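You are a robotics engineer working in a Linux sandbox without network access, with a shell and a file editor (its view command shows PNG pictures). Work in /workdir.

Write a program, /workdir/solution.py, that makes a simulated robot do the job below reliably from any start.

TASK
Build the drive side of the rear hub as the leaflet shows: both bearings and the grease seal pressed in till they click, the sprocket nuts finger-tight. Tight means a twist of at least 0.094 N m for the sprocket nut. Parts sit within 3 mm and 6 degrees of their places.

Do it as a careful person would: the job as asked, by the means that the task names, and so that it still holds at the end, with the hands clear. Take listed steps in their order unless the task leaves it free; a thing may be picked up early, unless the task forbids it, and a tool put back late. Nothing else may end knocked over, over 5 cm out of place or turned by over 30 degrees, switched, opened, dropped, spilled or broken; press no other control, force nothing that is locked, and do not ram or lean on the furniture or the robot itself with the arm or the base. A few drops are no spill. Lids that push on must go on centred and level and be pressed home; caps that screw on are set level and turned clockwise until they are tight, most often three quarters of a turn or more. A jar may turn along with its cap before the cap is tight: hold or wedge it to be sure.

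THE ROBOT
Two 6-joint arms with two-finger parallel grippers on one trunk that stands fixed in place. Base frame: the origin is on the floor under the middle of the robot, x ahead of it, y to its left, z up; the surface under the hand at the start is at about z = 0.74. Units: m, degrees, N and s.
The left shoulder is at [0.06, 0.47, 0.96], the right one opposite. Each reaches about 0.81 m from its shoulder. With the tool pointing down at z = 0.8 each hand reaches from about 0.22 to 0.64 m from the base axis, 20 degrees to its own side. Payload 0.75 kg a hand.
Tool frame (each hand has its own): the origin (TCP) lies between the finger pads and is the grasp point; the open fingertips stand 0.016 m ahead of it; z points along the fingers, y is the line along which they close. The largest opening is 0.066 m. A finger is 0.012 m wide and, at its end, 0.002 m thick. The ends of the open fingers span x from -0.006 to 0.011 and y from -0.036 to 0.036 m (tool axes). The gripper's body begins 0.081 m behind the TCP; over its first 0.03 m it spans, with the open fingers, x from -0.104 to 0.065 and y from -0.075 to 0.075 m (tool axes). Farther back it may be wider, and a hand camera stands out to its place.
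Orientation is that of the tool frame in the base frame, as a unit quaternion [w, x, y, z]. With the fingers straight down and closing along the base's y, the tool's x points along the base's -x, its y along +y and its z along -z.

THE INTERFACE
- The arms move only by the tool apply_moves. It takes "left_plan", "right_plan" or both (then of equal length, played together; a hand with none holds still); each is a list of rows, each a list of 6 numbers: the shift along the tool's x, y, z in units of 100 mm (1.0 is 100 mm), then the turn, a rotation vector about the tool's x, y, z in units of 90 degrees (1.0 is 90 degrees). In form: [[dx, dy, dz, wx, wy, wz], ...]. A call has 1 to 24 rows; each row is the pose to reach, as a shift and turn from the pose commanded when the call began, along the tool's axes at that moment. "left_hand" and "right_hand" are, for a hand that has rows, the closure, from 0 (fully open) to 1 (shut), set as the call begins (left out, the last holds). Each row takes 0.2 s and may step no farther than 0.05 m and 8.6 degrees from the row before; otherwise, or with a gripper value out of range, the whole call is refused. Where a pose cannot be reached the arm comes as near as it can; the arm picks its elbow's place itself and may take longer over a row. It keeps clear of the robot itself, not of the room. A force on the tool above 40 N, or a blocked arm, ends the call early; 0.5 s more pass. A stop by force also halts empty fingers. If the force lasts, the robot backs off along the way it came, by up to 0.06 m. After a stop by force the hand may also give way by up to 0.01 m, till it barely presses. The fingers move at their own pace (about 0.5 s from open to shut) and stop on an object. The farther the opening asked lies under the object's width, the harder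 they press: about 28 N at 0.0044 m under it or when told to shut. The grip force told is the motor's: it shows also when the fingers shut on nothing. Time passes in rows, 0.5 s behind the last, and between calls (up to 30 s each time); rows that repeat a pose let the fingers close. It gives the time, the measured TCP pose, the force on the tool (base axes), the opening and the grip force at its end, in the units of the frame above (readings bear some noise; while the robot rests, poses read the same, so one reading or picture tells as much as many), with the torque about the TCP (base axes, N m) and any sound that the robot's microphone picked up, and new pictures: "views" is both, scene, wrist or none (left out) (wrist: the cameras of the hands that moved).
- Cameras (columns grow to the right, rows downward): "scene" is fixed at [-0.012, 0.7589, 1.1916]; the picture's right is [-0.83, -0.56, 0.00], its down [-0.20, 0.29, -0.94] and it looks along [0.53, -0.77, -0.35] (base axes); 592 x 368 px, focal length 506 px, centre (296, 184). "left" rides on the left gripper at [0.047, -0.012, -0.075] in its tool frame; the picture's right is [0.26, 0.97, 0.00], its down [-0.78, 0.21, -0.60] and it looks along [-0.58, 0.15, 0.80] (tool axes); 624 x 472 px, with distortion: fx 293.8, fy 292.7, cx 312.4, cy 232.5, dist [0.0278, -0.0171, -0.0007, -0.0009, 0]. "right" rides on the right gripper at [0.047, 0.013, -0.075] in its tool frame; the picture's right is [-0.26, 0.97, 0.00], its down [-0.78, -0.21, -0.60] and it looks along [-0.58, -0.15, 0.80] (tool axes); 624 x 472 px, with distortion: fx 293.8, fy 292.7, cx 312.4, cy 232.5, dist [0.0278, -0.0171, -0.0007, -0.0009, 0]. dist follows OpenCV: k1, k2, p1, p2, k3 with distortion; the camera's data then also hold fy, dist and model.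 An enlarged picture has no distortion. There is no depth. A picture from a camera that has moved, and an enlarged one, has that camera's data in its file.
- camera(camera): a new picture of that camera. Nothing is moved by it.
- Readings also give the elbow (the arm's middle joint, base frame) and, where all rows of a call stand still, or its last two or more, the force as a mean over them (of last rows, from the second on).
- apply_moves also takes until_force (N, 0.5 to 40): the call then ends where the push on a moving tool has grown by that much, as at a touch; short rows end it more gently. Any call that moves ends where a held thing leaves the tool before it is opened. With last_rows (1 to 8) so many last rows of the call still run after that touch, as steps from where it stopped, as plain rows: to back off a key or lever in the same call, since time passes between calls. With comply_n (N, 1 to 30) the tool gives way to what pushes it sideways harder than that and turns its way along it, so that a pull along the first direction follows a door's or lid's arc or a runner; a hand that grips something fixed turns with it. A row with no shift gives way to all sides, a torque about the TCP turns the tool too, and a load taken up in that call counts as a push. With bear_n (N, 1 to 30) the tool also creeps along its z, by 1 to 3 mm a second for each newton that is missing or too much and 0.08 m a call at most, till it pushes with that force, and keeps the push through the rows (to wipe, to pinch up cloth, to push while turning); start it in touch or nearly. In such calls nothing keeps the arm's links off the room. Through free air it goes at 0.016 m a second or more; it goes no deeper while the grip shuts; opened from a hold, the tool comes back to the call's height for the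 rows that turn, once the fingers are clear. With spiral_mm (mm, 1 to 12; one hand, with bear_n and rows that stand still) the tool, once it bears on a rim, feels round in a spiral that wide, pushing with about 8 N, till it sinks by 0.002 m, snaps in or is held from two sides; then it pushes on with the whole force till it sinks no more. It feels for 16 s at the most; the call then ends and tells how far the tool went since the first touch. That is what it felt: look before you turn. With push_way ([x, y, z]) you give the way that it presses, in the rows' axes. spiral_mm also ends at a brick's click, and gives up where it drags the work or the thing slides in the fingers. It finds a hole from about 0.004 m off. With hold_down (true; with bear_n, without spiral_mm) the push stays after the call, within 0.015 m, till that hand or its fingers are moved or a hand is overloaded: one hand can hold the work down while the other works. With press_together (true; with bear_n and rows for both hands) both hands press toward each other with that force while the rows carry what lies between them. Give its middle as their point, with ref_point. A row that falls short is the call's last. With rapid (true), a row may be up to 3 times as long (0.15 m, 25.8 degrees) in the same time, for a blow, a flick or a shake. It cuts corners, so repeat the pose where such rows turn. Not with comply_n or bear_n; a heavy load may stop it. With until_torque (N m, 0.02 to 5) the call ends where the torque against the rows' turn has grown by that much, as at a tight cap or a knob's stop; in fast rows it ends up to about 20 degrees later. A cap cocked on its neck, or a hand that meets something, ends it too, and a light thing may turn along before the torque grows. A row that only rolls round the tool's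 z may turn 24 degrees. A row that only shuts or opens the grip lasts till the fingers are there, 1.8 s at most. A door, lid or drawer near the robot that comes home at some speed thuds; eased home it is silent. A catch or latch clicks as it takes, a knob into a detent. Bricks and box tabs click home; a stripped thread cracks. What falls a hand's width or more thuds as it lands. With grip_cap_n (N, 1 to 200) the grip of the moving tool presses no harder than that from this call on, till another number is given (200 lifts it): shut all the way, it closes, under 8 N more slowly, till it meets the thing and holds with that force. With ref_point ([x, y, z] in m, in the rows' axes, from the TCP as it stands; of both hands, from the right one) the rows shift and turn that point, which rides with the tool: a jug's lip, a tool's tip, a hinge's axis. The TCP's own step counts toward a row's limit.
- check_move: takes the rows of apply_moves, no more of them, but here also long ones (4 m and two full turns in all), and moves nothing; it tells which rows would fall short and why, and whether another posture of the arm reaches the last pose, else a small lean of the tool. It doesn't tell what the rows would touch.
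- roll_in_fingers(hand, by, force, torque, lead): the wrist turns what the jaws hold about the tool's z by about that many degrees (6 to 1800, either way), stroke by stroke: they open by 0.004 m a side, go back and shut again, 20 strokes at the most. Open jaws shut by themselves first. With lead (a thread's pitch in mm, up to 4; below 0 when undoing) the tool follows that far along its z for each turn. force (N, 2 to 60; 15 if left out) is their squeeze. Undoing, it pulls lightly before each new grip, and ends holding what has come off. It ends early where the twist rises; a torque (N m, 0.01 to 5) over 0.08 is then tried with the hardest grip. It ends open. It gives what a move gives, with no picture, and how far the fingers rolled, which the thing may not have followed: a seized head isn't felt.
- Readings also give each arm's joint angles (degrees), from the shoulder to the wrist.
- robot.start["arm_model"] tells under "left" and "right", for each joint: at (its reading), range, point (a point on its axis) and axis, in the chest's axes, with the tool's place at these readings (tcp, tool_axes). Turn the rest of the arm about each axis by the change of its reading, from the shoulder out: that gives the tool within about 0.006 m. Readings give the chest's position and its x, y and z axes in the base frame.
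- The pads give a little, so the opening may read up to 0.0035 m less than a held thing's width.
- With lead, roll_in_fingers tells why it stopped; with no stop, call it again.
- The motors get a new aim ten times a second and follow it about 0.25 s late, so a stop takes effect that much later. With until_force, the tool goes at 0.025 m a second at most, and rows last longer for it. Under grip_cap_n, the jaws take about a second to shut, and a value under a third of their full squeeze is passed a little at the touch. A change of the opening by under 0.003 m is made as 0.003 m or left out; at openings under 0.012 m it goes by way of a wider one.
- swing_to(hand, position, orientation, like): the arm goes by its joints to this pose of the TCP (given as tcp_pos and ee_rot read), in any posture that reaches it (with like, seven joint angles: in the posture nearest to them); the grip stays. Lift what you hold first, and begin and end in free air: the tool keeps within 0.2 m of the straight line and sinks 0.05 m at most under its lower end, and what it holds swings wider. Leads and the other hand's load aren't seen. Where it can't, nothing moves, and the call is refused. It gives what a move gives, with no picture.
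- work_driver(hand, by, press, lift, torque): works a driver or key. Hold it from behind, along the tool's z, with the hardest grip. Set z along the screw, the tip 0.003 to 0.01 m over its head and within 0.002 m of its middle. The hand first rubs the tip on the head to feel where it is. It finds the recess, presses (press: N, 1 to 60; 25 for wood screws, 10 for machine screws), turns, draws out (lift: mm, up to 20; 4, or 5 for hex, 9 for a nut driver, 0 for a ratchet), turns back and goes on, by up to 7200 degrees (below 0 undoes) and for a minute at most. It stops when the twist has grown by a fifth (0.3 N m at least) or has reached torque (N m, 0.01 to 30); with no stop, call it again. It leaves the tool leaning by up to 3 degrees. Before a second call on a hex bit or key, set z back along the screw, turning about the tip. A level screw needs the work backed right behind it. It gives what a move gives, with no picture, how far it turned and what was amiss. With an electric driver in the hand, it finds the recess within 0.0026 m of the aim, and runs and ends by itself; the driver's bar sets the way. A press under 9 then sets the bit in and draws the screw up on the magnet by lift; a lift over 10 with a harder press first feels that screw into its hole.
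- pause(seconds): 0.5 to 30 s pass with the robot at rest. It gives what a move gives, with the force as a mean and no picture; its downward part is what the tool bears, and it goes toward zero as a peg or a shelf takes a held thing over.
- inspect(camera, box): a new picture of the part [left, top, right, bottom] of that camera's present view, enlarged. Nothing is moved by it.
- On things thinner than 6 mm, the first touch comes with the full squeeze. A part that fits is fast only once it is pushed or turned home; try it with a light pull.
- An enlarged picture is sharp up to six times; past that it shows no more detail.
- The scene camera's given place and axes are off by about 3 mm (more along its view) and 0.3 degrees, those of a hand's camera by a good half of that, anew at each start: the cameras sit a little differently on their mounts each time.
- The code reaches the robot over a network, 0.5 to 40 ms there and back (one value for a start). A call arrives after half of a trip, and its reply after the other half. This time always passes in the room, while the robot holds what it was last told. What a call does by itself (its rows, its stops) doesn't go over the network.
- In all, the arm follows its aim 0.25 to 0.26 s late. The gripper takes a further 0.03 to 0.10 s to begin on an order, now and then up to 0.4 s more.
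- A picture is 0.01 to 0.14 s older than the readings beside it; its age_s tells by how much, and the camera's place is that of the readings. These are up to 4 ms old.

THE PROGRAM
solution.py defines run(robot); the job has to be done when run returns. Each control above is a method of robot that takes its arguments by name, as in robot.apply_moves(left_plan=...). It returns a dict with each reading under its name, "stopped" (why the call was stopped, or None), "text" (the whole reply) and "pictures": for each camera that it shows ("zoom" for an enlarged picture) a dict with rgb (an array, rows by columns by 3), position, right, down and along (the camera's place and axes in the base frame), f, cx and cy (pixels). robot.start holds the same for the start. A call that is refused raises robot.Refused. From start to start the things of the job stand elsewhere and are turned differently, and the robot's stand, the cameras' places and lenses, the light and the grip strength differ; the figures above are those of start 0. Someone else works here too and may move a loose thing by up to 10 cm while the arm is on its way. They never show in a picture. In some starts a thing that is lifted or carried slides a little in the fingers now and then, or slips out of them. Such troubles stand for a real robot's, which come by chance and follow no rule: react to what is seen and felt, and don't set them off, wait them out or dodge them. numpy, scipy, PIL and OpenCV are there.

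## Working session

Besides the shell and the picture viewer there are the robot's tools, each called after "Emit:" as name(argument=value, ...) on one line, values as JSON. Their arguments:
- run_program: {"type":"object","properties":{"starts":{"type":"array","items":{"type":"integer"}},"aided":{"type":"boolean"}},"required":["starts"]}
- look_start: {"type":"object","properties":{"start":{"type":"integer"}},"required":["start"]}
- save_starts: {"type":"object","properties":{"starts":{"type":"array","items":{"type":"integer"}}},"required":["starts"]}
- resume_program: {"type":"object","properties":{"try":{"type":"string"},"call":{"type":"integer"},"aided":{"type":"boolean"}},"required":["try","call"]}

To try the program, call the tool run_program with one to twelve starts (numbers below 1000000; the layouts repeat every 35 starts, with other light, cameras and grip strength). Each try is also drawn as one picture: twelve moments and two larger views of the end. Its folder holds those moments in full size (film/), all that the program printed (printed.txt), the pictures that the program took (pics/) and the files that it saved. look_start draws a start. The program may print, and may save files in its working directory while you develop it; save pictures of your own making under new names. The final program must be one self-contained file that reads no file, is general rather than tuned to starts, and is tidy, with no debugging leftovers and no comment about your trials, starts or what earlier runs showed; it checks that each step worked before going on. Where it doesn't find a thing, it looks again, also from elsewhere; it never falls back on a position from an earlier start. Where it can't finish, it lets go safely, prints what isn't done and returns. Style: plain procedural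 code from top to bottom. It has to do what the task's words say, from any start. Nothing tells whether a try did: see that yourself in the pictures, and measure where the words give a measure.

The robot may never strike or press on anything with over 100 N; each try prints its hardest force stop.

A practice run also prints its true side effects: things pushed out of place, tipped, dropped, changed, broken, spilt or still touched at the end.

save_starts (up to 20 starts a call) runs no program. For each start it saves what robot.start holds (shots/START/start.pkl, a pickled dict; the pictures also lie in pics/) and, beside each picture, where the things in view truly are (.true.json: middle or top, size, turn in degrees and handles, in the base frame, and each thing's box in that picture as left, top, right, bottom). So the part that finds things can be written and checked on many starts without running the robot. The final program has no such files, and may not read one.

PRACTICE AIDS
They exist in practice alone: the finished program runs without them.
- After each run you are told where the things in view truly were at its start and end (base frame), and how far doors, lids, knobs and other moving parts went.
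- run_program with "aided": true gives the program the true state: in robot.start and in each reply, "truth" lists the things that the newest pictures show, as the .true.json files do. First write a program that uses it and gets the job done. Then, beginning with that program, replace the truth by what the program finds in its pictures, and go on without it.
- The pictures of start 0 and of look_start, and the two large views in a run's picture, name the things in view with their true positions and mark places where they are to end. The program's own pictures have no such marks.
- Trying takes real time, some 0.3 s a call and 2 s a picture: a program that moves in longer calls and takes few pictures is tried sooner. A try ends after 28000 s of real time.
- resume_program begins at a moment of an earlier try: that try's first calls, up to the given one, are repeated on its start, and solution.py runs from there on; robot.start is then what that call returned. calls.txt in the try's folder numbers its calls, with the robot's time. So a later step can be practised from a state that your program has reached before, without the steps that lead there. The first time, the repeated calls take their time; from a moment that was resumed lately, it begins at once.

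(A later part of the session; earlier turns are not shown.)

```bash
cd /workdir; sed -n 76,140p src/80_handling.py; cat src/72_finding.py
```

```text
    """Take a part and lift it. The hand may come down so far aside that one finger sweeps the part to its middle. In a
    rough grip the part may turn, and then be narrower."""
    offset, opening = pose_of((0, aside, 0)), width + SLACK + 2 * abs(aside)
    if not approach(arm, thing, grasp @ offset):
        return False
    tool, bumps = thing.pose @ grasp @ offset, cell.bumps
    way = way_in(arm, thing, tool, opening)
    grip(arm, opening)
    slide(arm, shifted(tool, way * 24 * MM))
    for distance, pace, along in ((12, 6, 4), (0, 5, 0.8)):
        if cell.bumps == bumps:
            slide(arm, shifted(tool, (way * distance + UP) * MM), pace=pace * MM)
        if cell.bumps == bumps:
            settle(arm, shifted(tool, way * distance * MM), aside=1.2 * MM, along=along * MM)
    if cell.bumps == bumps and thing.kind == "O-ring":
        slide(arm, tool @ pose_of(UP * 4.5 * MM), pace=2 * MM, free=False)
    if cell.bumps == bumps:
        grip(arm, 0, {"O-ring": 9, "seal": 7}.get(thing.kind, 200))
    arm.width = min(width, arm.gap + 2 * MM) if rough else width
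    if not holds(arm) or arm.gap > width + 3 * MM:
        grip(arm, opening)
        slide(arm, shifted(tool, way * 40 * MM), pace=8 * MM)
        return False
    arm.held, arm.grasp = thing, inverse(tool_of(arm)) @ thing.pose
    arm.grasp[1, 3], thing.taken_at, cell.mishaps, cell.clicks = inverse(grasp)[1, 3], tool, [], 0
    if way_out(thing).any():
        slide(arm, shifted(tool_of(arm), way_out(thing) + UP * 0.5 * MM), pace=4 * MM, free=False)
    slide(arm, shifted(tool_of(arm), UP * 30 * MM), pace=8 * MM)
    return see_held(arm)


def turn_base(base, angle):
    """Note that a body has turned about the spindle. The carrier, the sprocket and its nuts turn as one."""
    for thing in cell.things:
        if thing is base or thing.placed and {thing.kind, base.kind} <= {"carrier", "sprocket", "nut"}:
            thing.pose = pose_of(rotation=spin(2, angle)) @ thing.pose


def register(arm, base, point):
    """Shift the arm's frame so that a point of a body on the spindle is where it is known to be, and note how
    that body is turned."""
    kind = KINDS[base.kind]
    view = look(arm, carry(base.pose, UP * 0.6 * kind.height), 80 * MM)
    if arm.held:
        arm.held.pose = view.tool @ arm.grasp
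    firm = firmness(3 * MM, np.array([0.3, 0.3, 1.5]) * DEG, pivot=point - base.pose[:3, 3])
    found = fit(view, kind.solids, base.pose, firm, obstacles(base), search=view.focal[0] * 0.035, reaches=(7, 4, 3))
    if found.share > 0.5:
        spot = carry(inverse(base.pose), point)
        turn_base(base, turn_vector(found.pose[:3, :3] @ base.pose[:3, :3].T)[2])
        arm.true.shoulder = arm.true.shoulder + carry(base.pose, spot) - carry(found.pose, spot)
    return found.share > 0.5


def bearing_load(arm, point, force):
    """The joint torques that press a point of the hand straight down."""
    return -force * jacobian(arm.true, arm.joints, carry(tool_of(arm), point))[2]


def set_down(arm, base, place, seat, release):
    """Lower the held part toward its place on a base, work it in past the seat's entry with a twist, and let go
    `release` above that place. Tells whether it has left the hand there."""
    thing = arm.held
    foot = carry(inverse(place), np.r_[middle_of(thing.kind, place)[:2], carry(place, KINDS[thing.kind].skin)[:, 2].min()])



# ---------------------------------------------------------------- finding the loose parts

# Per paint: weights on the logarithms of red, green and blue that make it stand out, by how much it has to, and
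# the parts that it may belong to.
PAINTS = {"red": ((1, -1, 0), 0.17, ("hub bearing", "seal")),
          "yellow": ((0.5, 0.5, -1), 0.3, ("nut", "sleeve", "driver")),
          "blue": ((-1, 0, 1), 0.16, ("carrier bearing", "collar")),
          "green": ((-1, 1, 0), 0.12, ("O-ring",)),
          "dark": ((-1 / 3,) * 3, 0.22, ("rubber", "tube", "collar")),
          "bright": ((1 / 3,) * 3, 0.2, ("collar",))}
# The angles about their y axis by which parts may have fallen over.
FALLS = {"tube": (90,), "collar": (90,), "hub bearing": (90,), "carrier bearing": (90,), "seal": (90,),
         "sleeve": (106, 180), "nut": (90, 180), "rubber": (-90, -180)}
# The large parts show as circles: radius, height, and whether the edges there run along the circle or across it.
CIRCLES = {"sprocket": ((27.7, 5, 1), (68.5, 5, -1)), "carrier": ((62.5, 21, 1), (26.9, 38.4, 1), (20.2, 38.7, 1))}
PATCHES = [np.array([x, y, 0]) for k, y in enumerate((-0.36, -0.175, 0, 0.175, 0.35))
           for x in (-0.175, -0.025, 0.125)[::1 - 2 * (k % 2)]]


def tints_of(view, pixels):
    return np.log(sample(view.rgb, pixels).astype(np.float32) + 8)


def blobs_in(view, centre, reach, keenness):
    """Small patches of colour within reach of a point on the tray, as (paint, place), strongest first."""
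    steps = np.arange(-reach - 50 * MM, reach + 50 * MM, MM)
    ground = centre + np.stack(np.meshgrid(steps, steps, [0], indexing="ij"), -1)[:, :, 0]
    pixels = pixels_of(view, ground)
    tints, seen = cv2.GaussianBlur(tints_of(view, pixels), (0, 0), 0.8), in_sight(view, pixels)
    wanted = seen & (np.abs(ground - centre).max(-1) < reach) & (ground[..., 0] > TABLE_EDGE - 10 * MM)
    wanted &= (ground[..., 0] < 185 * MM) | (keenness > 1)
    blobs = []
    for paint, (weights, least, _) in PAINTS.items():
        tint = tints @ np.float32(weights)
        plain = np.max([cv2.morphologyEx(tint, cv2.MORPH_OPEN, np.ones(size)) for size in ((47, 47), (1, 95), (95, 1))], 0)
        strength = cv2.GaussianBlur((tint - plain) * seen, (0, 0), 3.5) * keenness / least
        peaks = wanted & (strength > 1) & (strength == cv2.dilate(strength, np.ones((21, 21))))
        blobs += [(value, paint, place) for value, place in zip(strength[peaks], ground[peaks])]
    return [blob[1:] for blob in sorted(blobs, key=lambda blob: -blob[0])]


def resting_poses(name, centre, reach):
    """The poses in which a large, flat part would come to rest with its middle over places round a point: on the bare
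    tray, and on whatever is known to be there."""
    kind, step = KINDS[name], 3 * MM
    count, rim = round(reach / step), math.ceil(kind.reach / step) + 1
    steps = np.arange(-count - rim, count + rim + 1) * step
    grid = centre * [1, 1, 0] + np.stack(np.meshgrid(steps, steps, [0], indexing="ij"), -1)[:, :, 0]
    ground = cv2.dilate(ground_under(grid.reshape(-1, 3), obstacles()).reshape(grid.shape[:2]), np.ones((2, 2)))
    underside = kind.skin[kind.skin[:, 2] < kind.spots[0, 2] - 1.5 * MM] - UP * kind.height / 2
    underside = underside[np.unique(np.round(underside / (7 * MM)), axis=0, return_index=True)[1]]
    leans = np.array([turn(heading(azimuth) * tilt * DEG) for tilt in (0, 5, 10, *range(17, 82, 7))
                      for azimuth in np.linspace(0, 2 * math.pi, min(1 + tilt, 30), endpoint=False)])
    heights = np.full((len(leans), 2 * count + 1, 2 * count + 1), -1.0)
    for height, lean in zip(heights, leans):
        points = underside @ lean.T
        for (i, j), z in zip(np.round(points[:, :2] / step).astype(int) + rim, points[:, 2]):
            np.maximum(height, ground[i:i + len(height), j:j + len(height)] - z, out=height)
    flat, propped = np.tile(np.eye(4), (2, heights[0].size, 1, 1))
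    flat[:, :3, 3] = grid[rim:-rim, rim:-rim].reshape(-1, 3)
    propped[:, :3, :3] = leans[heights.argmin(0).ravel()]
    propped[:, :3, 3] = flat[:, :3, 3] + heights.min(0).reshape(-1, 1) * UP
    return np.vstack([flat[propped[:, 2, 3] < kind.height / 2 + 25 * MM], propped @ pose_of(-UP * kind.height / 2)])


def circles_in(view, name, poses):
    """For poses of a large part, how well a picture shows its circles so. Seen edge on they tell little."""
    radial, axes, scores = spin(2, np.arange(0, 360, 11.25) * DEG)[:, :, 0], np.swapaxes(poses[:, :3, :3], 1, 2), 0.0
    for radius, height, sign in CIRCLES[name]:
        points = (radius * radial + height * UP) * MM @ axes + poses[:, None, :3, 3]
        pixels, normals = drawn(view, points, np.cross(UP, radial) @ axes, ORIGIN)
        scores += sign * agreement(view, pixels, normals, 2).mean(1) / len(CIRCLES[name])
    return scores * np.abs((poses[:, :3, 2] * unit(poses[:, :3, 3] - view.pose[:3, 3])).sum(1)) ** 0.6


def covered(bodies, points, eye):
    """Which points an eye cannot see for these bodies."""
    return np.any([hidden_by(solids, carry(inverse(pose), points), carry(inverse(pose), eye))
                   for solids, pose in bodies], 0)


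def has_its_paint(view, name, pose):
    """Whether a part that lay so would stand out from its surroundings in its own colour."""
    kind, middle, eye = KINDS[name], middle_of(name, pose), view.pose[:3, 3]
    paints = [paint for paint, (_, _, names) in PAINTS.items() if name in names]
    if not paints:
        return True
    steps = np.linspace(-1, 1, 40) * (kind.reach + 4 * MM)
    points = middle + np.stack(np.meshgrid(steps, steps, [0.0]), -1).reshape(-1, 3) @ view.pose[:3, :3].T
    points = points[in_sight(view, pixels_of(view, points)) & ~covered(obstacles()[1:], points, eye)]
    own = covered([(kind.solids, pose)], 2 * points - eye, eye)
    if own.sum() < 20 or own.all():
        return False
    weights, least, _ = PAINTS[paints[-1]]
    tints = tints_of(view, pixels_of(view, points))
    if paints == ["dark"] and np.ptp(np.median(tints[own], 0)) > 0.4:
        return False
    steel = name in ("hub bearing", "carrier bearing", "collar")
    contrast = np.quantile(tints[own] @ weights, 0.75 if steel else 0.4) - np.median(tints[~own] @ weights)
    return contrast > (-0.1 if name == "collar" else least)


def ground_under(points, bodies=None):
    """The height of the table, the tray or the work (or else of these bodies) under each point; the tray's very edges
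    don't count."""
    ground = floor_under(points, -1.5 * MM)
    for solids, pose in bodies or obstacles(*[thing for thing in cell.things if not thing.placed]):
        for solid in solids:
            hull = carry(pose, solid.points)[:, :2]
            near = np.flatnonzero(np.all((points[:, :2] > hull.min(0)) & (points[:, :2] < hull.max(0)), 1))
            if len(near):
                above = carry(inverse(pose), points[near] * [1, 1, 0] + UP)
                ground[near] = np.maximum(ground[near], 1 - first_hit(solid, above, np.tile(-pose[2, :3], (len(near), 1))))
    return ground


def grounded(view, name, pose, most=1.0):
    """Slide a part along the line of sight, by no more than `most`, to where it rests on what is under it."""
    ray = middle_of(name, pose) - view.pose[:3, 3]
    points = carry(pose, KINDS[name].skin)
    points = points[:, None] + np.array([[1, 1, 0], [-1, -1, 0], [1, -1, 0], [-1, 1, 0]]) * MM
    gaps = points[:, 0, 2] - ground_under(points.reshape(-1, 3)).reshape(-1, 4).min(1)
    gap = gaps[gaps > -most].min(initial=most)
    return shifted(pose, -ray / ray[2] * gap) if gap < most else pose


def lying(name, fall):
    """The rotation of a part that has fallen over by so many degrees; a nut falls on one of its flats."""
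    return spin(1, fall * DEG) @ spin(2, 30 * DEG * (name == "nut"))


def lies_of(name, fine):
    """The rotations in which a part can lie on a flat top, for each side that it can lie on."""
    kind = KINDS[name]
    upright = spin(2, np.arange(0, 360 / kind.folds, fine) * DEG if kind.folds else [0.0])
    anyhow = spin(2, np.arange(0, 180 if kind.flips else 360, fine) * DEG)
    return [upright] + [(upright if abs(fall) == 180 else anyhow) @ lying(name, fall) for fall in FALLS.get(name, ())]


def leans_at(name, place):
    """The rotations in which a part can lean over a step in the ground at a place."""
    around = spin(2, np.arange(0, 360, 15) * DEG)[:, :, 0]
    heights = ground_under(place + around * (KINDS[name].reach + 4 * MM))
    if np.ptp(heights) < 3 * MM:
        return []
    axis = unit(np.cross(heights @ around, UP))
    return [[turn(axis * lean * DEG) @ upright for upright in lies_of(name, 15)[0] for lean in (15, 27, 40)]]


def recognise(view, name, place, doubt):
    """The best fit of a part that rests at the height of a place, its middle within `doubt` of the sight line to it."""
    kind, screens, eye = KINDS[name], obstacles(), view.pose[:3, 3]
    scale = view.focal[0] / np.linalg.norm(place - eye)

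    def best_of(rotations, tilt):
        poses = []
        for rotation in rotations:
            height = -((kind.skin - UP * kind.height / 2) @ rotation[2]).min()
            middle = on_level(view, pixels_of(view, place), place[2] + height)[0]
            poses.append(pose_of(middle, rotation) @ pose_of(-UP * kind.height / 2))

        def firm_for(pose):
            return firmness(np.array([8, 8, 4]) * MM, np.array([tilt, tilt, 12]) * DEG,
                            pivot=middle_of(name, pose) - pose[:3, 3])
        return best_fit(view, kind.solids, poses, firm_for, screens, doubt * scale, 3, 50 if doubt > 0.5 * kind.reach else 120)

    found = best_of(lies_of(name, 10)[0], 1)
    for rotations, tilt in [(lies, 1) for lies in lies_of(name, 10)[1:]] + [(leans, 10) for leans in leans_at(name, place)]:
        if found.share < 0.93:
            other = best_of(rotations, tilt)
            found = other if other.evidence > found.evidence + 0.015 * tilt * abs(found.evidence) else found
    found.kind, found.pose, found.placed = name, grounded(view, name, found.pose), False
    twins = [pixels_of(view, middle_of(name, thing.pose)) for thing in cell.things + [found] if thing.kind == name]
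    ghost = any(np.linalg.norm(twin - twins[-1]) < 0.5 * kind.reach * scale for twin in twins[:-1])
    if found.count < 40 or ghost or not has_its_paint(view, name, found.pose):
        found.share, found.evidence = 0.0, -1.0
    return found


def gap_between(thing, other):
    points = carry(inverse(other.pose) @ thing.pose, KINDS[thing.kind].skin)
    return min(distance_to(solid, points).min() for solid in KINDS[other.kind].solids)


def overlaps(thing, others):
    """Whether a part would take up the room of one of some others."""
    return any(np.linalg.norm(middle_of(thing.kind, thing.pose) - middle_of(other.kind, other.pose)) < 8 * MM
               or gap_between(thing, other) < -3 * MM for other in others)


def missing():
    """The kinds of which not every part is known."""
    return [name for name in KINDS if sum(thing.kind == name for thing in cell.things) < {"rubber": 4, "nut": 4}.get(name, 1)]


def sight_onto(view, place):
    """Where the line of sight to a place meets the table, the tray or a known thing, and whether it is a thing."""
    eye = view.pose[:3, 3]
    way = on_level(view, pixels_of(view, place), floor_under(place))[0] - eye
    hits = [first_hit(solid, carry(inverse(pose), eye[None]), (way @ pose[:3, :3])[None])[0]
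            for solids, pose in obstacles() for solid in solids]
    return eye + way * min(1.0, *hits), min(hits[len(TRAY + PROPS):]) < 1


def fit_large(view, name, pose):
    """The best fit of a large part near a pose, turned anyhow about its axis."""
    middle = middle_of(name, pose)
    tilt = 3 if pose[2, 2] > 0.995 else 8

    def firm_for(start):
        return firmness(4 * MM, np.array([tilt, tilt, 12]) * DEG, start[:3, :3], middle - pose[:3, 3])
    found = best_fit(view, KINDS[name].solids, [pose @ pose_of(rotation=yaw) for yaw in lies_of(name, 3)[0]], firm_for,
                     obstacles(), 4 * MM * view.focal[0] / np.linalg.norm(middle - view.pose[:3, 3]), 3, 120)
    found.kind, found.pose, found.placed = name, grounded(view, name, found.pose, 6 * MM), False
    return found


def find_large(view, name, centre, reach, guesses=()):
    """The best fit of a large part within reach of a point, tried where its circles show best."""
    poses, fits = resting_poses(name, centre, reach), [fit_large(view, name, pose) for pose in guesses]
    scores = circles_in(view, name, poses)
    while not fits or len(fits) < 4 and scores.max() > 0.12 and not any(found.share > 0.85 and found.evidence > 0.4
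                                                                        for found in fits):
        best = poses[scores.argmax()]
        fits.append(fit_large(view, name, best))
        scores[np.linalg.norm(poses[:, :3, 3] - best[:3, 3], axis=1) < 12 * MM] = 0
    return max(fits, key=lambda found: found.evidence)


def search_large(arm, centre):
    """Look round a point for the sprocket and the carrier, and from close by at what may be them."""
    view = look(arm)
    for name in sorted(set(CIRCLES) & set(missing())):
        rough = find_large(view, name, centre, 0.18)
        middle = middle_of(name, rough.pose)
        if rough.evidence > 0.05 and look_down_on(arm, middle, 0.26):
            adopt(find_large(look(arm, middle, 0.095), name, middle, 0.02, [rough.pose]), 0.6)


def identify(arm, rough, names=()):
    """Tell from an enlarged picture what lies where a part was roughly found, and how."""
    middle, kind = middle_of(rough.kind, rough.pose), KINDS[rough.kind]
    view = look(arm, middle, kind.reach + 12 * MM)
    under = on_level(view, pixels_of(view, middle), carry(rough.pose, kind.skin)[:, 2].min())[0]
    rivals = [name for name in KINDS if name in names or 0.7 < KINDS[name].reach / kind.reach < 1.4]
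    return max((recognise(view, name, under, 0.4 * kind.reach) for name in rivals), key=lambda each: each.evidence)


def search_patch(arm, centre, hopes, keenness):
    """Add to the hopes what looks like a missing small part round a point. A keen search also looks on top of things."""
    view = look(arm, centre, 0.125)
    for paint, place in blobs_in(view, centre, 0.1, keenness):
        names, likely = PAINTS[paint][2], [hope for hope in hopes if hope.share > 0.75]
        place, on_thing = sight_onto(view, place)
        if on_thing and keenness == 1 or likely and covered([(KINDS[hope.kind].solids, hope.pose) for hope in likely],
                                                            place[None], view.pose[:3, 3])[0]:
            continue
        fits = [recognise(view, name, place, 0.9 * KINDS[name].reach) for name in names if name in missing()]
        rough = max(fits, key=lambda found: found.evidence, default=None)
        if rough and rough.share > 0.45 and not overlaps(rough, cell.things + likely):
            found = identify(arm, rough, names)
            if not adopt(found, 0.88) and found.share > 0.55:
                hopes.append(found)


def adopt(found, least):
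    """Take a fit for a missing part if it is good enough and there is room for it. Tells whether it was taken."""
    good = found.share > least and found.kind in missing() and not overlaps(found, cell.things)
    if good:
        cell.things.append(found)
    return good


def arm_for(place):
    return min(cell.arms, key=lambda arm: np.linalg.norm(arm.true.shoulder - place) + 0.08 * arm.parked)


def search(names, places, keenness, slant=0.0):
    """Look round these places in turn until no part of these kinds is missing. What is left in doubt is then looked
    at from close by."""
    hopes = []
    for centre in places:
        wanted, arm = set(missing()) & set(names), arm_for(centre)
        if wanted & set(CIRCLES) and look_down_on(arm, centre, 0.3, slant):
            search_large(arm, centre)
        if wanted - set(CIRCLES) and look_down_on(arm, centre, 0.3, slant):
            search_patch(arm, centre, hopes, keenness)
    for hope in sorted(hopes, key=lambda each: -each.share):
        if hope.kind in missing() and not overlaps(hope, cell.things):
            middle = middle_of(hope.kind, hope.pose)
            arm = arm_for(middle)
            close = identify(arm, hope) if look_down_on(arm, middle, 0.18, 20 * DEG) else hope
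            print('   doubt', hope.kind, round(hope.share, 2), np.round(middle / MM), '->', close.kind, round(close.share, 2), np.round(middle_of(close.kind, close.pose) / MM))  #D
            adopt(close if close.share > hope.share - 0.1 else hope, 0.62 if close.share > 0.5 else 0.8)


def search_again(names, near):
    """Look for missing parts of these kinds from some places outward, and then once more from other sides."""
    patches = sorted(PATCHES, key=lambda patch: np.linalg.norm(patch - near[0]))
    for places in ([place * [1, 1, 0] for place in near], patches[:4], patches[4:]):
        search(names, places, 1.2)
    search(names, [patch + np.array([20, 50, 0]) * MM for patch in patches], 1.7, 25 * DEG)


def find_again(thing):
    """Forget where a part and those that touch it were, and look there and wherever it may have left the hand."""
    near, cell.mishaps = [middle_of(thing.kind, thing.pose)] + cell.mishaps[:2], []
    lost = [other for other in cell.things if other is thing or not other.placed and gap_between(thing, other) < 6 * MM]
    cell.things = [other for other in cell.things if not any(other is each for each in lost)]
    search_again([other.kind for other in lost], near)
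```

```bash
cd /workdir; cat src/75_planning.py; cat src/45_parts.py
```

```text
# ---------------------------------------------------------------- choosing an arm, a grip and places to regrip

TIP = np.array([2.5, 0, 16]) * MM
TOES = TIP + np.array([[-6, 0, 0], [6, 0, 0]]) * MM
SLACK = 8 * MM
REGRIP = 5.0


def pinches(width, toes, bites=(6,), middle=(0, 0), across=90, tilts=range(-60, 61, 3), cost=0.0, frame=ORIGIN):
    """Grips as (tool pose in the part's frame, width, cost). The jaws close along the bearing `across`, their
    lowest corner is at a height in `toes`, and their tips reach `bites` past the middle; the first of each is best."""
    grips = []
    for tilt, roll, toe, bite in itertools.product(tilts, (0, 180), toes, bites):
        axes = spin(2, (across - 90) * DEG) @ spin(1, (180 - tilt) * DEG) @ spin(2, roll * DEG)
        anchor = TIP - UP * bite * MM
        place = np.r_[np.array(middle) * MM, toe * MM - ((TOES - anchor) @ axes[2]).min()]
        grips.append((frame @ pose_of(place - axes @ anchor, axes), width * MM,
                      cost + 0.5 * toes.index(toe) + 0.5 * bites.index(bite)))
    return grips


def upside_down(kind):
    return pose_of(UP * KINDS[kind].height, np.diag([-1.0, 1, -1]))


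def grips_for(kind):
    level, steep = range(0, 61, 3), range(0, 91, 3)
    if kind == "tube":
        return pinches(19.5, (32, 17), (6, 3.5), tilts=steep)
    if kind in ("hub bearing", "carrier bearing"):
        return pinches(2 * KINDS[kind].radius / MM, (4.8,), (6.5,), tilts=level)
    if kind == "seal":
        return pinches(40, (2.8,), (6.5,), tilts=level) + pinches(7.6, (1.5,), (3,), (0, 16.2), tilts=level, cost=6)
    if kind == "collar":
        return pinches(24, (9.5, 3), (6, 3.5), tilts=steep)
    if kind == "O-ring":
        rolled = [pose_of(np.array([-25, 0, 1.5]) * MM, spin(1, -roll * DEG)) for roll in (20, 25, 30, 35)]
        return (pinches(4, (1,), (3,), middle=(0, 25), tilts=range(-45, 46, 3), cost=1)
                + sum((pinches(4, (-0.6,), (0,), across=0, tilts=[0], frame=frame) for frame in rolled), []))
    if kind == "sleeve":
        return (pinches(16.6, (4.2,), (6, 3), tilts=steep)
                + pinches(23, (8,), (3,), tilts=steep, cost=1, frame=upside_down(kind)))
    if kind == "nut":
        return pinches(13, (2.6,), (2.5, 5), tilts=steep) + sum((
            pinches(15, (2.2,), (2.5, 1), across=0, tilts=steep, cost=2, frame=frame)
            for frame in (ORIGIN, upside_down(kind))), [])
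    if kind == "carrier":
        return sum((pinches(53.8, (24,), (7,), across=across, tilts=level) for across in range(0, 90, 10)), [])
    if kind == "sprocket":
        return sum((pinches(44.5, (toe,), (6.5,), 50 * heading(across * DEG)[:2], across, cost=cost)
                    for toe, tooth, cost in ((-2, 0, 0), (0.9, 0.5, 8)) for across in (np.arange(17) + tooth) * 360 / 34), [])
    on_end = pose_of(np.array([-13.55, 0, 10.5]) * MM, spin(1, 90 * DEG))
    return sum((pinches(27.5, (11, 3), middle=(0.2, side * 8), across=0)
                + pinches(34.3, (13,), middle=(0, side * 23.4), cost=5)
                + pinches(19, (13,), middle=(0, side * 11), across=0, cost=1, frame=on_end)
                + pinches(27.5, (11,), middle=(-0.2, side * 8), across=0, cost=1, frame=upside_down(kind))
                for side in (-1, 1)), [])


def prepare_grips():
    for name in set(KINDS) - {"hub", "driver"}:
        kind = KINDS[name]
        kind.grips, kind.widths, kind.costs = map(np.array, zip(*grips_for(name)))
        count = kind.folds or 24
        turns = [pose_of(rotation=spin(2, k * 2 * math.pi / count)) for k in range(count)]
        kind.turns = np.array(turns + [upside_down(name) @ each for each in turns if kind.flips])


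def posture_cost(arm, tools, widths):
    """How awkward each tool pose is for an arm, more so if one like it has failed; infinite if it is out of reach
    or down on the table."""
    cost = np.full(tools.shape[:-2], np.inf)
    fair = tools[..., 2, 2] < -0.4
    tools, widths = tools[fair], np.broadcast_to(widths, fair.shape)[fair]
    joints = joints_for(arm.true, tools)
    toes = np.vstack([TOES, TOES]) + np.multiply.outer(widths / 2 + SLACK / 2 + 2 * MM, np.outer([1, 1, -1, -1], [0, 1, 0]))
    toes = toes @ np.swapaxes(tools[:, :3, :3], 1, 2) + tools[:, None, :3, 3]
    body = (tools[:, 2, :3] @ BODY_BALLS[:, :3].T + tools[:, 2, 3:] - BODY_BALLS[:, 3]).min(1)
    margin = joint_margin(joints)
    good = (margin > 4 * DEG) & (body > TABLE + 2 * MM) & ((toes[..., 2] - floor_under(toes, 1 * MM)).min(1) > 0.8 * MM)
    sight = tools[:, 2, :3] @ unit(TIP - arm.mount[:3, 3])
    awkward = (1.5 * (1 - tools[:, 2, 2] ** 2) + 5 * np.maximum(0, 0.68 + tools[:, 2, 2]) + 4 * tools[:, 2, 1] ** 2
               + 1.5 * (1 - sight ** 2) + 6 * np.maximum(0, 0.5 + sight)
               + np.maximum(0, 1 - margin / (14 * DEG)) + 3 * np.maximum(0, 1 - (joints[:, 2] - 16 * DEG) / (36 * DEG)) ** 2)
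    for failed in cell.failures:
        alike = (tools[:, :3, :3] * failed[:3, :3]).sum((1, 2)) > 2.85
        awkward += 1.5 * (alike & (np.linalg.norm(tools[:, :3, 3] - failed[:3, 3], axis=1) < 20 * MM))
    cost[fair] = np.where(good, awkward, np.inf)
    return cost


def site_of(thing, pose, drop=0.0, toll=0.0, place=None, climb=55 * MM):
    """A pose in which a part can rest, with the cost of each arm, turn of the part and grip there. It is come to from
    `climb` above, and may be let go up to `drop` above it. A site on the work has its `place` there. A strained
    shoulder can't lift, and with a stretched elbow its friction reads as a force that stops the arm."""
    kind = KINDS[thing.kind]
    tools = pose @ kind.turns[:, None] @ kind.grips
    cost = np.stack([posture_cost(arm, tools, kind.widths) for arm in cell.arms])
    for arm, costs in zip(cell.arms, cost):
        joints = joints_for(arm.true, tools[np.isfinite(costs)])
        strain = strain_on(arm, joints, thing) / STALL
        costs[np.isfinite(costs)] += ((2000 if place is None else 30) * np.maximum(0, strain - 0.87) ** 2
                                      + 60 * np.maximum(0, strain / np.sin(joints[:, 2]) - 1.35) ** 2)
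    return SimpleNamespace(pose=pose, drop=drop, place=place, climb=climb, cost=cost + toll, checked=np.isinf(cost),
                           rise=np.zeros(cost.shape, np.float32))


def way_up(tool):
    """The way in which open jaws leave a part: as near to upward as their faces allow."""
    return unit(UP - tool[..., :3, 1] * tool[..., 2:3, 1])


def check_site(thing, site, side, turns, grips):
    """Find out how low the open hand can go there, and raise the costs by how tight it is."""
    kind, arm = KINDS[thing.kind], cell.arms[side]
    held, balls = kind.turns[turns] @ kind.grips[grips], hand_cloud(kind.widths[grips] + SLACK)
    roomy = balls + np.multiply.outer(np.minimum(0.12 * (TIP[2] - balls[..., 2]), 10 * MM), [0, 0, 0, 1])
    others = obstacles(thing)

    def room(which, rise, cloud, bodies, floor=True):
        moved = site.pose @ held[which]
        moved[:, :3, 3] += (UP if site.drop else way_up(moved)) * np.reshape(rise, (-1, 1))
        joints = joints_for(arm.true, moved)
        return np.where(joint_margin(joints) > 2 * DEG, room_for(arm, joints, cloud[which], bodies, 3 * MM, floor), -1)

    rise = np.full(len(held), np.inf)
    left = np.flatnonzero(room(slice(None), 0, balls, [(kind.solids, site.pose)]) > 0.8 * MM)
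    for height in np.arange(0, site.drop + 0.1 * MM, 2 * MM):
        if len(left):
            clear = room(left, height, balls, others) > 1.2 * MM
            rise[left[clear]], left = height, left[~clear]
    extra, fair = rise * 100, np.flatnonzero(np.isfinite(rise))
    for height in (9 * MM, 20 * MM, 35 * MM, 55 * MM, site.climb):
        if len(fair):
            clear = room(fair, np.maximum(height, rise[fair] + min(height, 35 * MM)), balls, others) > 1.2 * MM
            extra[fair[~clear]], fair = np.inf, fair[clear]
    if len(fair):
        extra[fair] += 0.3 * np.maximum(0, 3 - room(fair, rise[fair], roomy, others, floor=False) / MM)
    site.cost[side, turns, grips] += extra
    site.rise[side, turns, grips], site.checked[side, turns, grips] = rise, True


def cheapest_way(thing, start, goals, relays):
    """The moves (arm's side, grip, site from, site to) that bring a part to one of its goals, and their cost."""
    kind, sites = KINDS[thing.kind], [start] + relays + goals
    least = np.array([site.cost.min(1) for site in sites]) + kind.costs / 2
    while True:
        to_go = [np.where(np.arange(len(sites)) > len(relays), 0.0, np.inf)]
        for _ in range(4 if relays else 1):
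            onward = (least + to_go[-1][:, None, None]).min(0)
            to_go.append(np.minimum(to_go[-1], (least + onward).min((1, 2)) + REGRIP))
        if np.isinf(to_go[-1][0]):
            return [], np.inf
        moves, here, sure = [], 0, True
        for rest in to_go[-2::-1]:
            if here <= len(relays):
                totals = least[here] + least + rest[:, None, None]
                there, side, grip = np.unravel_index(totals.argmin(), totals.shape)
                moves.append((side, grip, sites[here], sites[there]))
                for end, other in ((here, there), (there, here)):
                    site = sites[end]
                    hope = np.where(site.checked[side], np.inf, site.cost[side] + least[other, side] + kind.costs / 2)
                    if np.isfinite(hope[site.cost[side, :, grip].argmin(), grip]):
                        best = np.argsort(hope, axis=None)[:min(40, np.isfinite(hope).sum())]
                        check_site(thing, site, side, *np.unravel_index(best, hope.shape))
                        least[end], sure = site.cost.min(1) + kind.costs / 2, False
                here = there
        if sure:
            return moves, to_go[-1][0]


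def can_spare(arm, tools, spare):
    """Which tool poses an arm would still reach if they turned out so much farther and lower."""
    farther = tools.copy()
    farther[:, :3, 3] += spare * (unit(tools[:, :3, 3] - arm.true.shoulder) - UP / 2)
    return joint_margin(joints_for(arm.true, farther)) > 2 * DEG


def easiest_of(thing, tools, gaps, tolls, most, spare=0.0):
    """The arm and the number of the least awkward of some tool poses that the hand can come down to, with some reach
    to spare; or None."""
    costs = np.array([posture_cost(arm, tools, gaps) + tolls + 0.7 * arm.parked for arm in cell.arms])
    costs[~np.array([can_spare(arm, tools, spare) for arm in cell.arms])] = np.inf
    order = np.argsort(costs, axis=None)[:min(most, np.isfinite(costs).sum())]
    for side, k in np.array(np.unravel_index(order, costs.shape)).T:
        arm, balls = cell.arms[side], hand_cloud(np.broadcast_to(gaps, len(tools))[k])
        path = joints_for(arm.true, np.array([shifted(tools[k], UP * rise * MM) for rise in (0.5, 12, 25, 45)]))
        if joint_margin(path).min() > 0 and room_for(arm, path, balls, obstacles(thing), 3 * MM).min() > 0.8 * MM:
            return arm, k
    return None


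def rested(kind, rotation, spot):
    """The pose of a part that is turned so and touches the tray or the table with its middle over a spot."""
    pose = pose_of(np.r_[spot[:2], 0], rotation) @ pose_of(-UP * kind.height / 2)
    points = carry(pose, kind.skin)
    return shifted(pose, -UP * (points[:, 2] - floor_under(points)).min())


def free_spots(thing, count):
    """Places on the tray with room for a part, far from each other and best near to both arms. The thin sprocket may
    hang over the edge, where the fingers get past its underside."""
    kind = KINDS[thing.kind]
    inset = 13 * MM if thing.kind == "sprocket" else min(kind.reach + 8 * MM, 44 * MM)
    (x0, y0), (x1, y1) = SLAB[0].corners.min(0) + inset, SLAB[0].corners.max(0) - inset
    spots = np.stack(np.meshgrid(np.arange(x0, x1, 10 * MM), np.arange(y0, y1, 10 * MM), [0.0]), -1).reshape(-1, 3)
    column = np.array([3, 12, 21, 50])[:, None] * MM * UP
    room = np.full(len(spots), 0.1)
    for solids, pose in obstacles(thing):
        for solid in solids:
            near = np.linalg.norm(spots - carry(pose, solid.points).mean(0), axis=1) < 0.25
            points = carry(inverse(pose), (spots[near, None] + column).reshape(-1, 3))
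            room[near] = np.minimum(room[near], distance_to(solid, points).reshape(-1, len(column)).min(1))
    room -= kind.radius
    farthest = np.max([np.linalg.norm(spots - arm.true.shoulder, axis=1) for arm in cell.arms], 0)
    worth, chosen = np.where(room > 5 * MM, 3 * np.minimum(room, 30 * MM) - farthest, -np.inf), []
    while len(chosen) < count and np.isfinite(worth.max()):
        chosen.append(spots[worth.argmax()])
        worth[np.linalg.norm(spots - chosen[-1], axis=1) < 45 * MM] = -np.inf
    return chosen


def tray_sites(thing, fall):
    """Sites on free spots of the tray for a part that is tipped over by so many degrees."""
    kind, on_side = KINDS[thing.kind], fall % 180 != 0
    yaws = range(0, 360, 30) if on_side else range(0, 360 // kind.folds, 20) if kind.folds else [0]
    return [site_of(thing, rested(kind, spin(2, yaw * DEG) @ lying(thing.kind, fall), spot), toll=1.0 * on_side)
            for spot in free_spots(thing, 5 if on_side else 10) for yaw in yaws]


def falls_of(thing):
    """The lies that a part has gone through, from upright to its present one."""
    falls, cosine = (0,) + FALLS.get(thing.kind, ()), np.clip(thing.pose[2, 2], -1, 1)
    tilt = math.acos(abs(cosine) if KINDS[thing.kind].flips else cosine) / DEG
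    return falls[:1 + np.abs(np.abs(falls) - tilt).argmin()]


def way_out(thing):
    """The shortest level shift that takes a part out from under any loose one that hangs over it."""
    points, ways = carry(thing.pose, KINDS[thing.kind].skin), spin(2, np.arange(0, 360, 20) * DEG)[:, :, 0]
    loose = obstacles(thing, *[other for other in cell.things if other.placed])[1:]

    def room(shifts, bodies):
        return clearance(points + shifts[:, None], np.zeros(len(points)), bodies, 3 * MM)

    for length in np.arange(0, 61, 4) * MM:
        above = np.min([room(ways * length + UP * rise * MM, loose) for rise in (4, 8, 12, 18)], 0)
        if above.max() > (2.5 if length else -0.5) * MM:
            return ways[above.argmax()] * length
        ways = ways[room(ways * (length + 4 * MM), obstacles(thing)) > -0.5 * MM]
        if not len(ways):
            break
    return np.zeros(3)


# ---------------------------------------------------------------- the hub, its tray and the parts

HUB = [lathe([(0, 50), (6, 50), (6, 127.5), (4.5, 129), (0, 129)]),
       lathe([(10.3, 19.5), (75, 19.5), (75, 22.5), (62.5, 22.5), (62.5, 53), (75, 53), (75, 56), (65, 56), (65, 83.3),
              (64.3, 84), (60.1, 84), (58.9, 82.8), (58.9, 61), (29, 61), (29, 79), (28, 80), (23, 80), (23, 85.4),
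              (22.3, 86.1), (19.7, 86.1), (18.7, 85.1), (18.7, 74), (11.3, 74), (10.3, 73)]),
       prism(rectangle(-95, 95, -85, 85), 0, 9.7, spacing=4.1)]
HUB += [prism(rectangle(27, 61, -3.05, 3.05, (45 + 90 * k) * DEG), 61, 81, spacing=2.3, bevel=1.5) for k in range(4)]
SLAB = [prism(rectangle(-189.8, 119.8, -389.9, 389.9), -9, 0, spacing=3.1)]
TRAY = [prism(rectangle(-189.8, 119.8, y, y + 11.5), 0, 19.3, spacing=3.1) for y in (378.4, -389.9)]
TRAY += [lathe([(0, 0), (25.5, 0), (25.5, 14.2), (22.5, 14.2), (22.5, 16), (0, 16)], 70, 300)]
PROPS = [lathe([(31, 0), (48, 0), (48, 9.8), (31, 9.8)], -107, -270)]
TABLE = -9 * MM
TABLE_EDGE = -232 * MM
STUDS = [50 * heading(k * 90 * DEG)[:2] for k in range(4)]
RUBBER_HALF = np.array([(-13.55, 3.6), (14, 3.6), (11.9, 15.9), (7.4, 27.1), (0, 37.9), (-13.55, 24.8)])
TEETH = [(radius * heading((k + share) * 2 * math.pi / 34))[:2] for k in range(34)
         for share, radius in ((-0.08, 72.2), (0.08, 72.2), (0.3, 65.5), (0.5, 64.5), (0.7, 65.5))]


def bearing_solids(inner, outer, shield):
    return [lathe([(inner + 0.7, 0), (shield[0], 0), (shield[1], 0), (outer - 0.8, 0), (outer, 0.8), (outer, 11.2),
                   (outer - 0.8, 12), (shield[1], 12), (shield[0], 12), (inner + 0.7, 12), (inner, 11.3), (inner, 0.7)])]


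def kind_of(solids, mass, spots=((0, 0),), top=None, folds=0, flips=False):
    """`spots` are places on a part's top for a fingertip to push on, and `folds` is the number of turns about its
    axis that leave it the same, 0 for a round one."""
    points = np.vstack([solid.points for solid in solids])
    skin = points[np.unique(np.round(points / (2.5 * MM)), axis=0, return_index=True)[1]]
    height, radius = points[:, 2].max(), np.hypot(*points.T[:2]).max()
    return SimpleNamespace(solids=solids, mass=mass, folds=folds, flips=flips, skin=skin, height=height, radius=radius,
                           reach=math.hypot(radius, height / 2),
                           spots=np.c_[np.array(spots) * MM, np.full(len(spots), top * MM if top else height)])


KINDS = {
    "hub": kind_of(HUB, 1.0, folds=1),
    "tube": kind_of([lathe(ring_profile(6.2, 9.75, 0, 46.5, 1, 0.8))], 0.06, polygon(8.3, 12), flips=True),
    "hub bearing": kind_of(bearing_solids(6.15, 18.5, (9, 15.65)), 0.06, polygon(14, 12), flips=True),
    "rubber": kind_of([prism(RUBBER_HALF, 1.1, 20, 1.4, 1.15),
                       prism(RUBBER_HALF[::-1] * [1, -1], 1.1, 20, 1.4, 1.15),
                       prism(rectangle(-12.2, 12.6, -3.6, 3.6), 0, 4.6)], 0.03,
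                      [(x, side * y) for x, y in ((-8, 11), (7, 10), (-8, 22), (2, 25)) for side in (-1, 1)], folds=1),
    "O-ring": kind_of([cord_ring(25, 1.5)], 0.002, polygon(25.5, 16), flips=True),
    "sleeve": kind_of([lathe([(6.65, 0), (11.2, 0), (11.5, 0.3), (11.5, 2.5), (8.3, 2.5), (8.3, 13.7), (7.5, 14.5),
                              (6.65, 14.5), (6.25, 14.1), (6.25, 0.4)])], 0.015, polygon(7.6, 12)),
    "carrier": kind_of([lathe([(16, 17.3), (62.5, 17.3), (62.5, 20.6), (61.5, 21.6), (26.9, 21.6), (26.9, 38.2),
                               (26.4, 38.7), (20.2, 38.7), (20.2, 19.7), (16, 19.7)])]
                       + [lathe([(0, 21.6), (3.8, 21.6), (3.8, 39.2), (3, 40), (0, 40)], *stud) for stud in STUDS]
                       + [prism(rectangle(32, 57, -3, 3, k * 90 * DEG), 0, 17.3, spacing=4) for k in range(4)], 0.25,
                       polygon(50, 8, 22.5 * DEG), 21.6, folds=4),
    "carrier bearing": kind_of(bearing_solids(8.55, 20, (11.2, 17.35)), 0.065, polygon(14.5, 12), flips=True),
    "seal": kind_of([lathe(ring_profile(12.4, 20, 0, 7.7, 1.2, 0.4))], 0.008, polygon(16.5, 12), flips=True),
    "collar": kind_of([lathe(ring_profile(6.2, 12, 0, 20, 1, 1))], 0.05, polygon(9.3, 12), flips=True),
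    "sprocket": kind_of([prism(TEETH, 0, 5.9, spacing=3.7, holes=[polygon(27.7, 40)] + [
        polygon(4.4, 12, middle=stud) for stud in STUDS] + [
        polygon(11.3, 24, middle=49 * heading((45 + k * 90) * DEG)[:2]) for k in range(4)])], 0.45,
                        polygon(58, 8, 20 * DEG), folds=2),
    "nut": kind_of([lathe([(4.3, 0), (8.15, 0), (8.15, 1.2), (4.3, 1.2)]),
                    prism(polygon(7.5, 6), 1.2, 10, 0.9, holes=[polygon(4.3, 20)])], 0.008, folds=6),
    "driver": kind_of([lathe([(0, 0), (18, 0), (18, 51), (21, 51), (21, 60), (19, 62), (0, 62)])], 0.08),
}
# A nut's thin flange doesn't keep it from lying level on one of its flats.
KINDS["nut"].skin = KINDS["nut"].skin[np.hypot(*KINDS["nut"].skin.T[:2]) < 7.6 * MM]


def middle_of(kind, pose):
    return carry(pose, UP * KINDS[kind].height / 2)


def obstacles(*ignored):
    return [(TRAY + PROPS, ORIGIN)] + [(KINDS[thing.kind].solids, thing.pose) for thing in cell.things
                                       if not any(thing is other for other in ignored)]


def floor_under(points, margin=0.0):
    """The height of the tray or the table under each point."""
    corners = SLAB[0].corners
    inside = (points[..., :2] > corners.min(0) - margin) & (points[..., :2] < corners.max(0) + margin)
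    return np.where(inside.all(-1), 0.0, TABLE)
```

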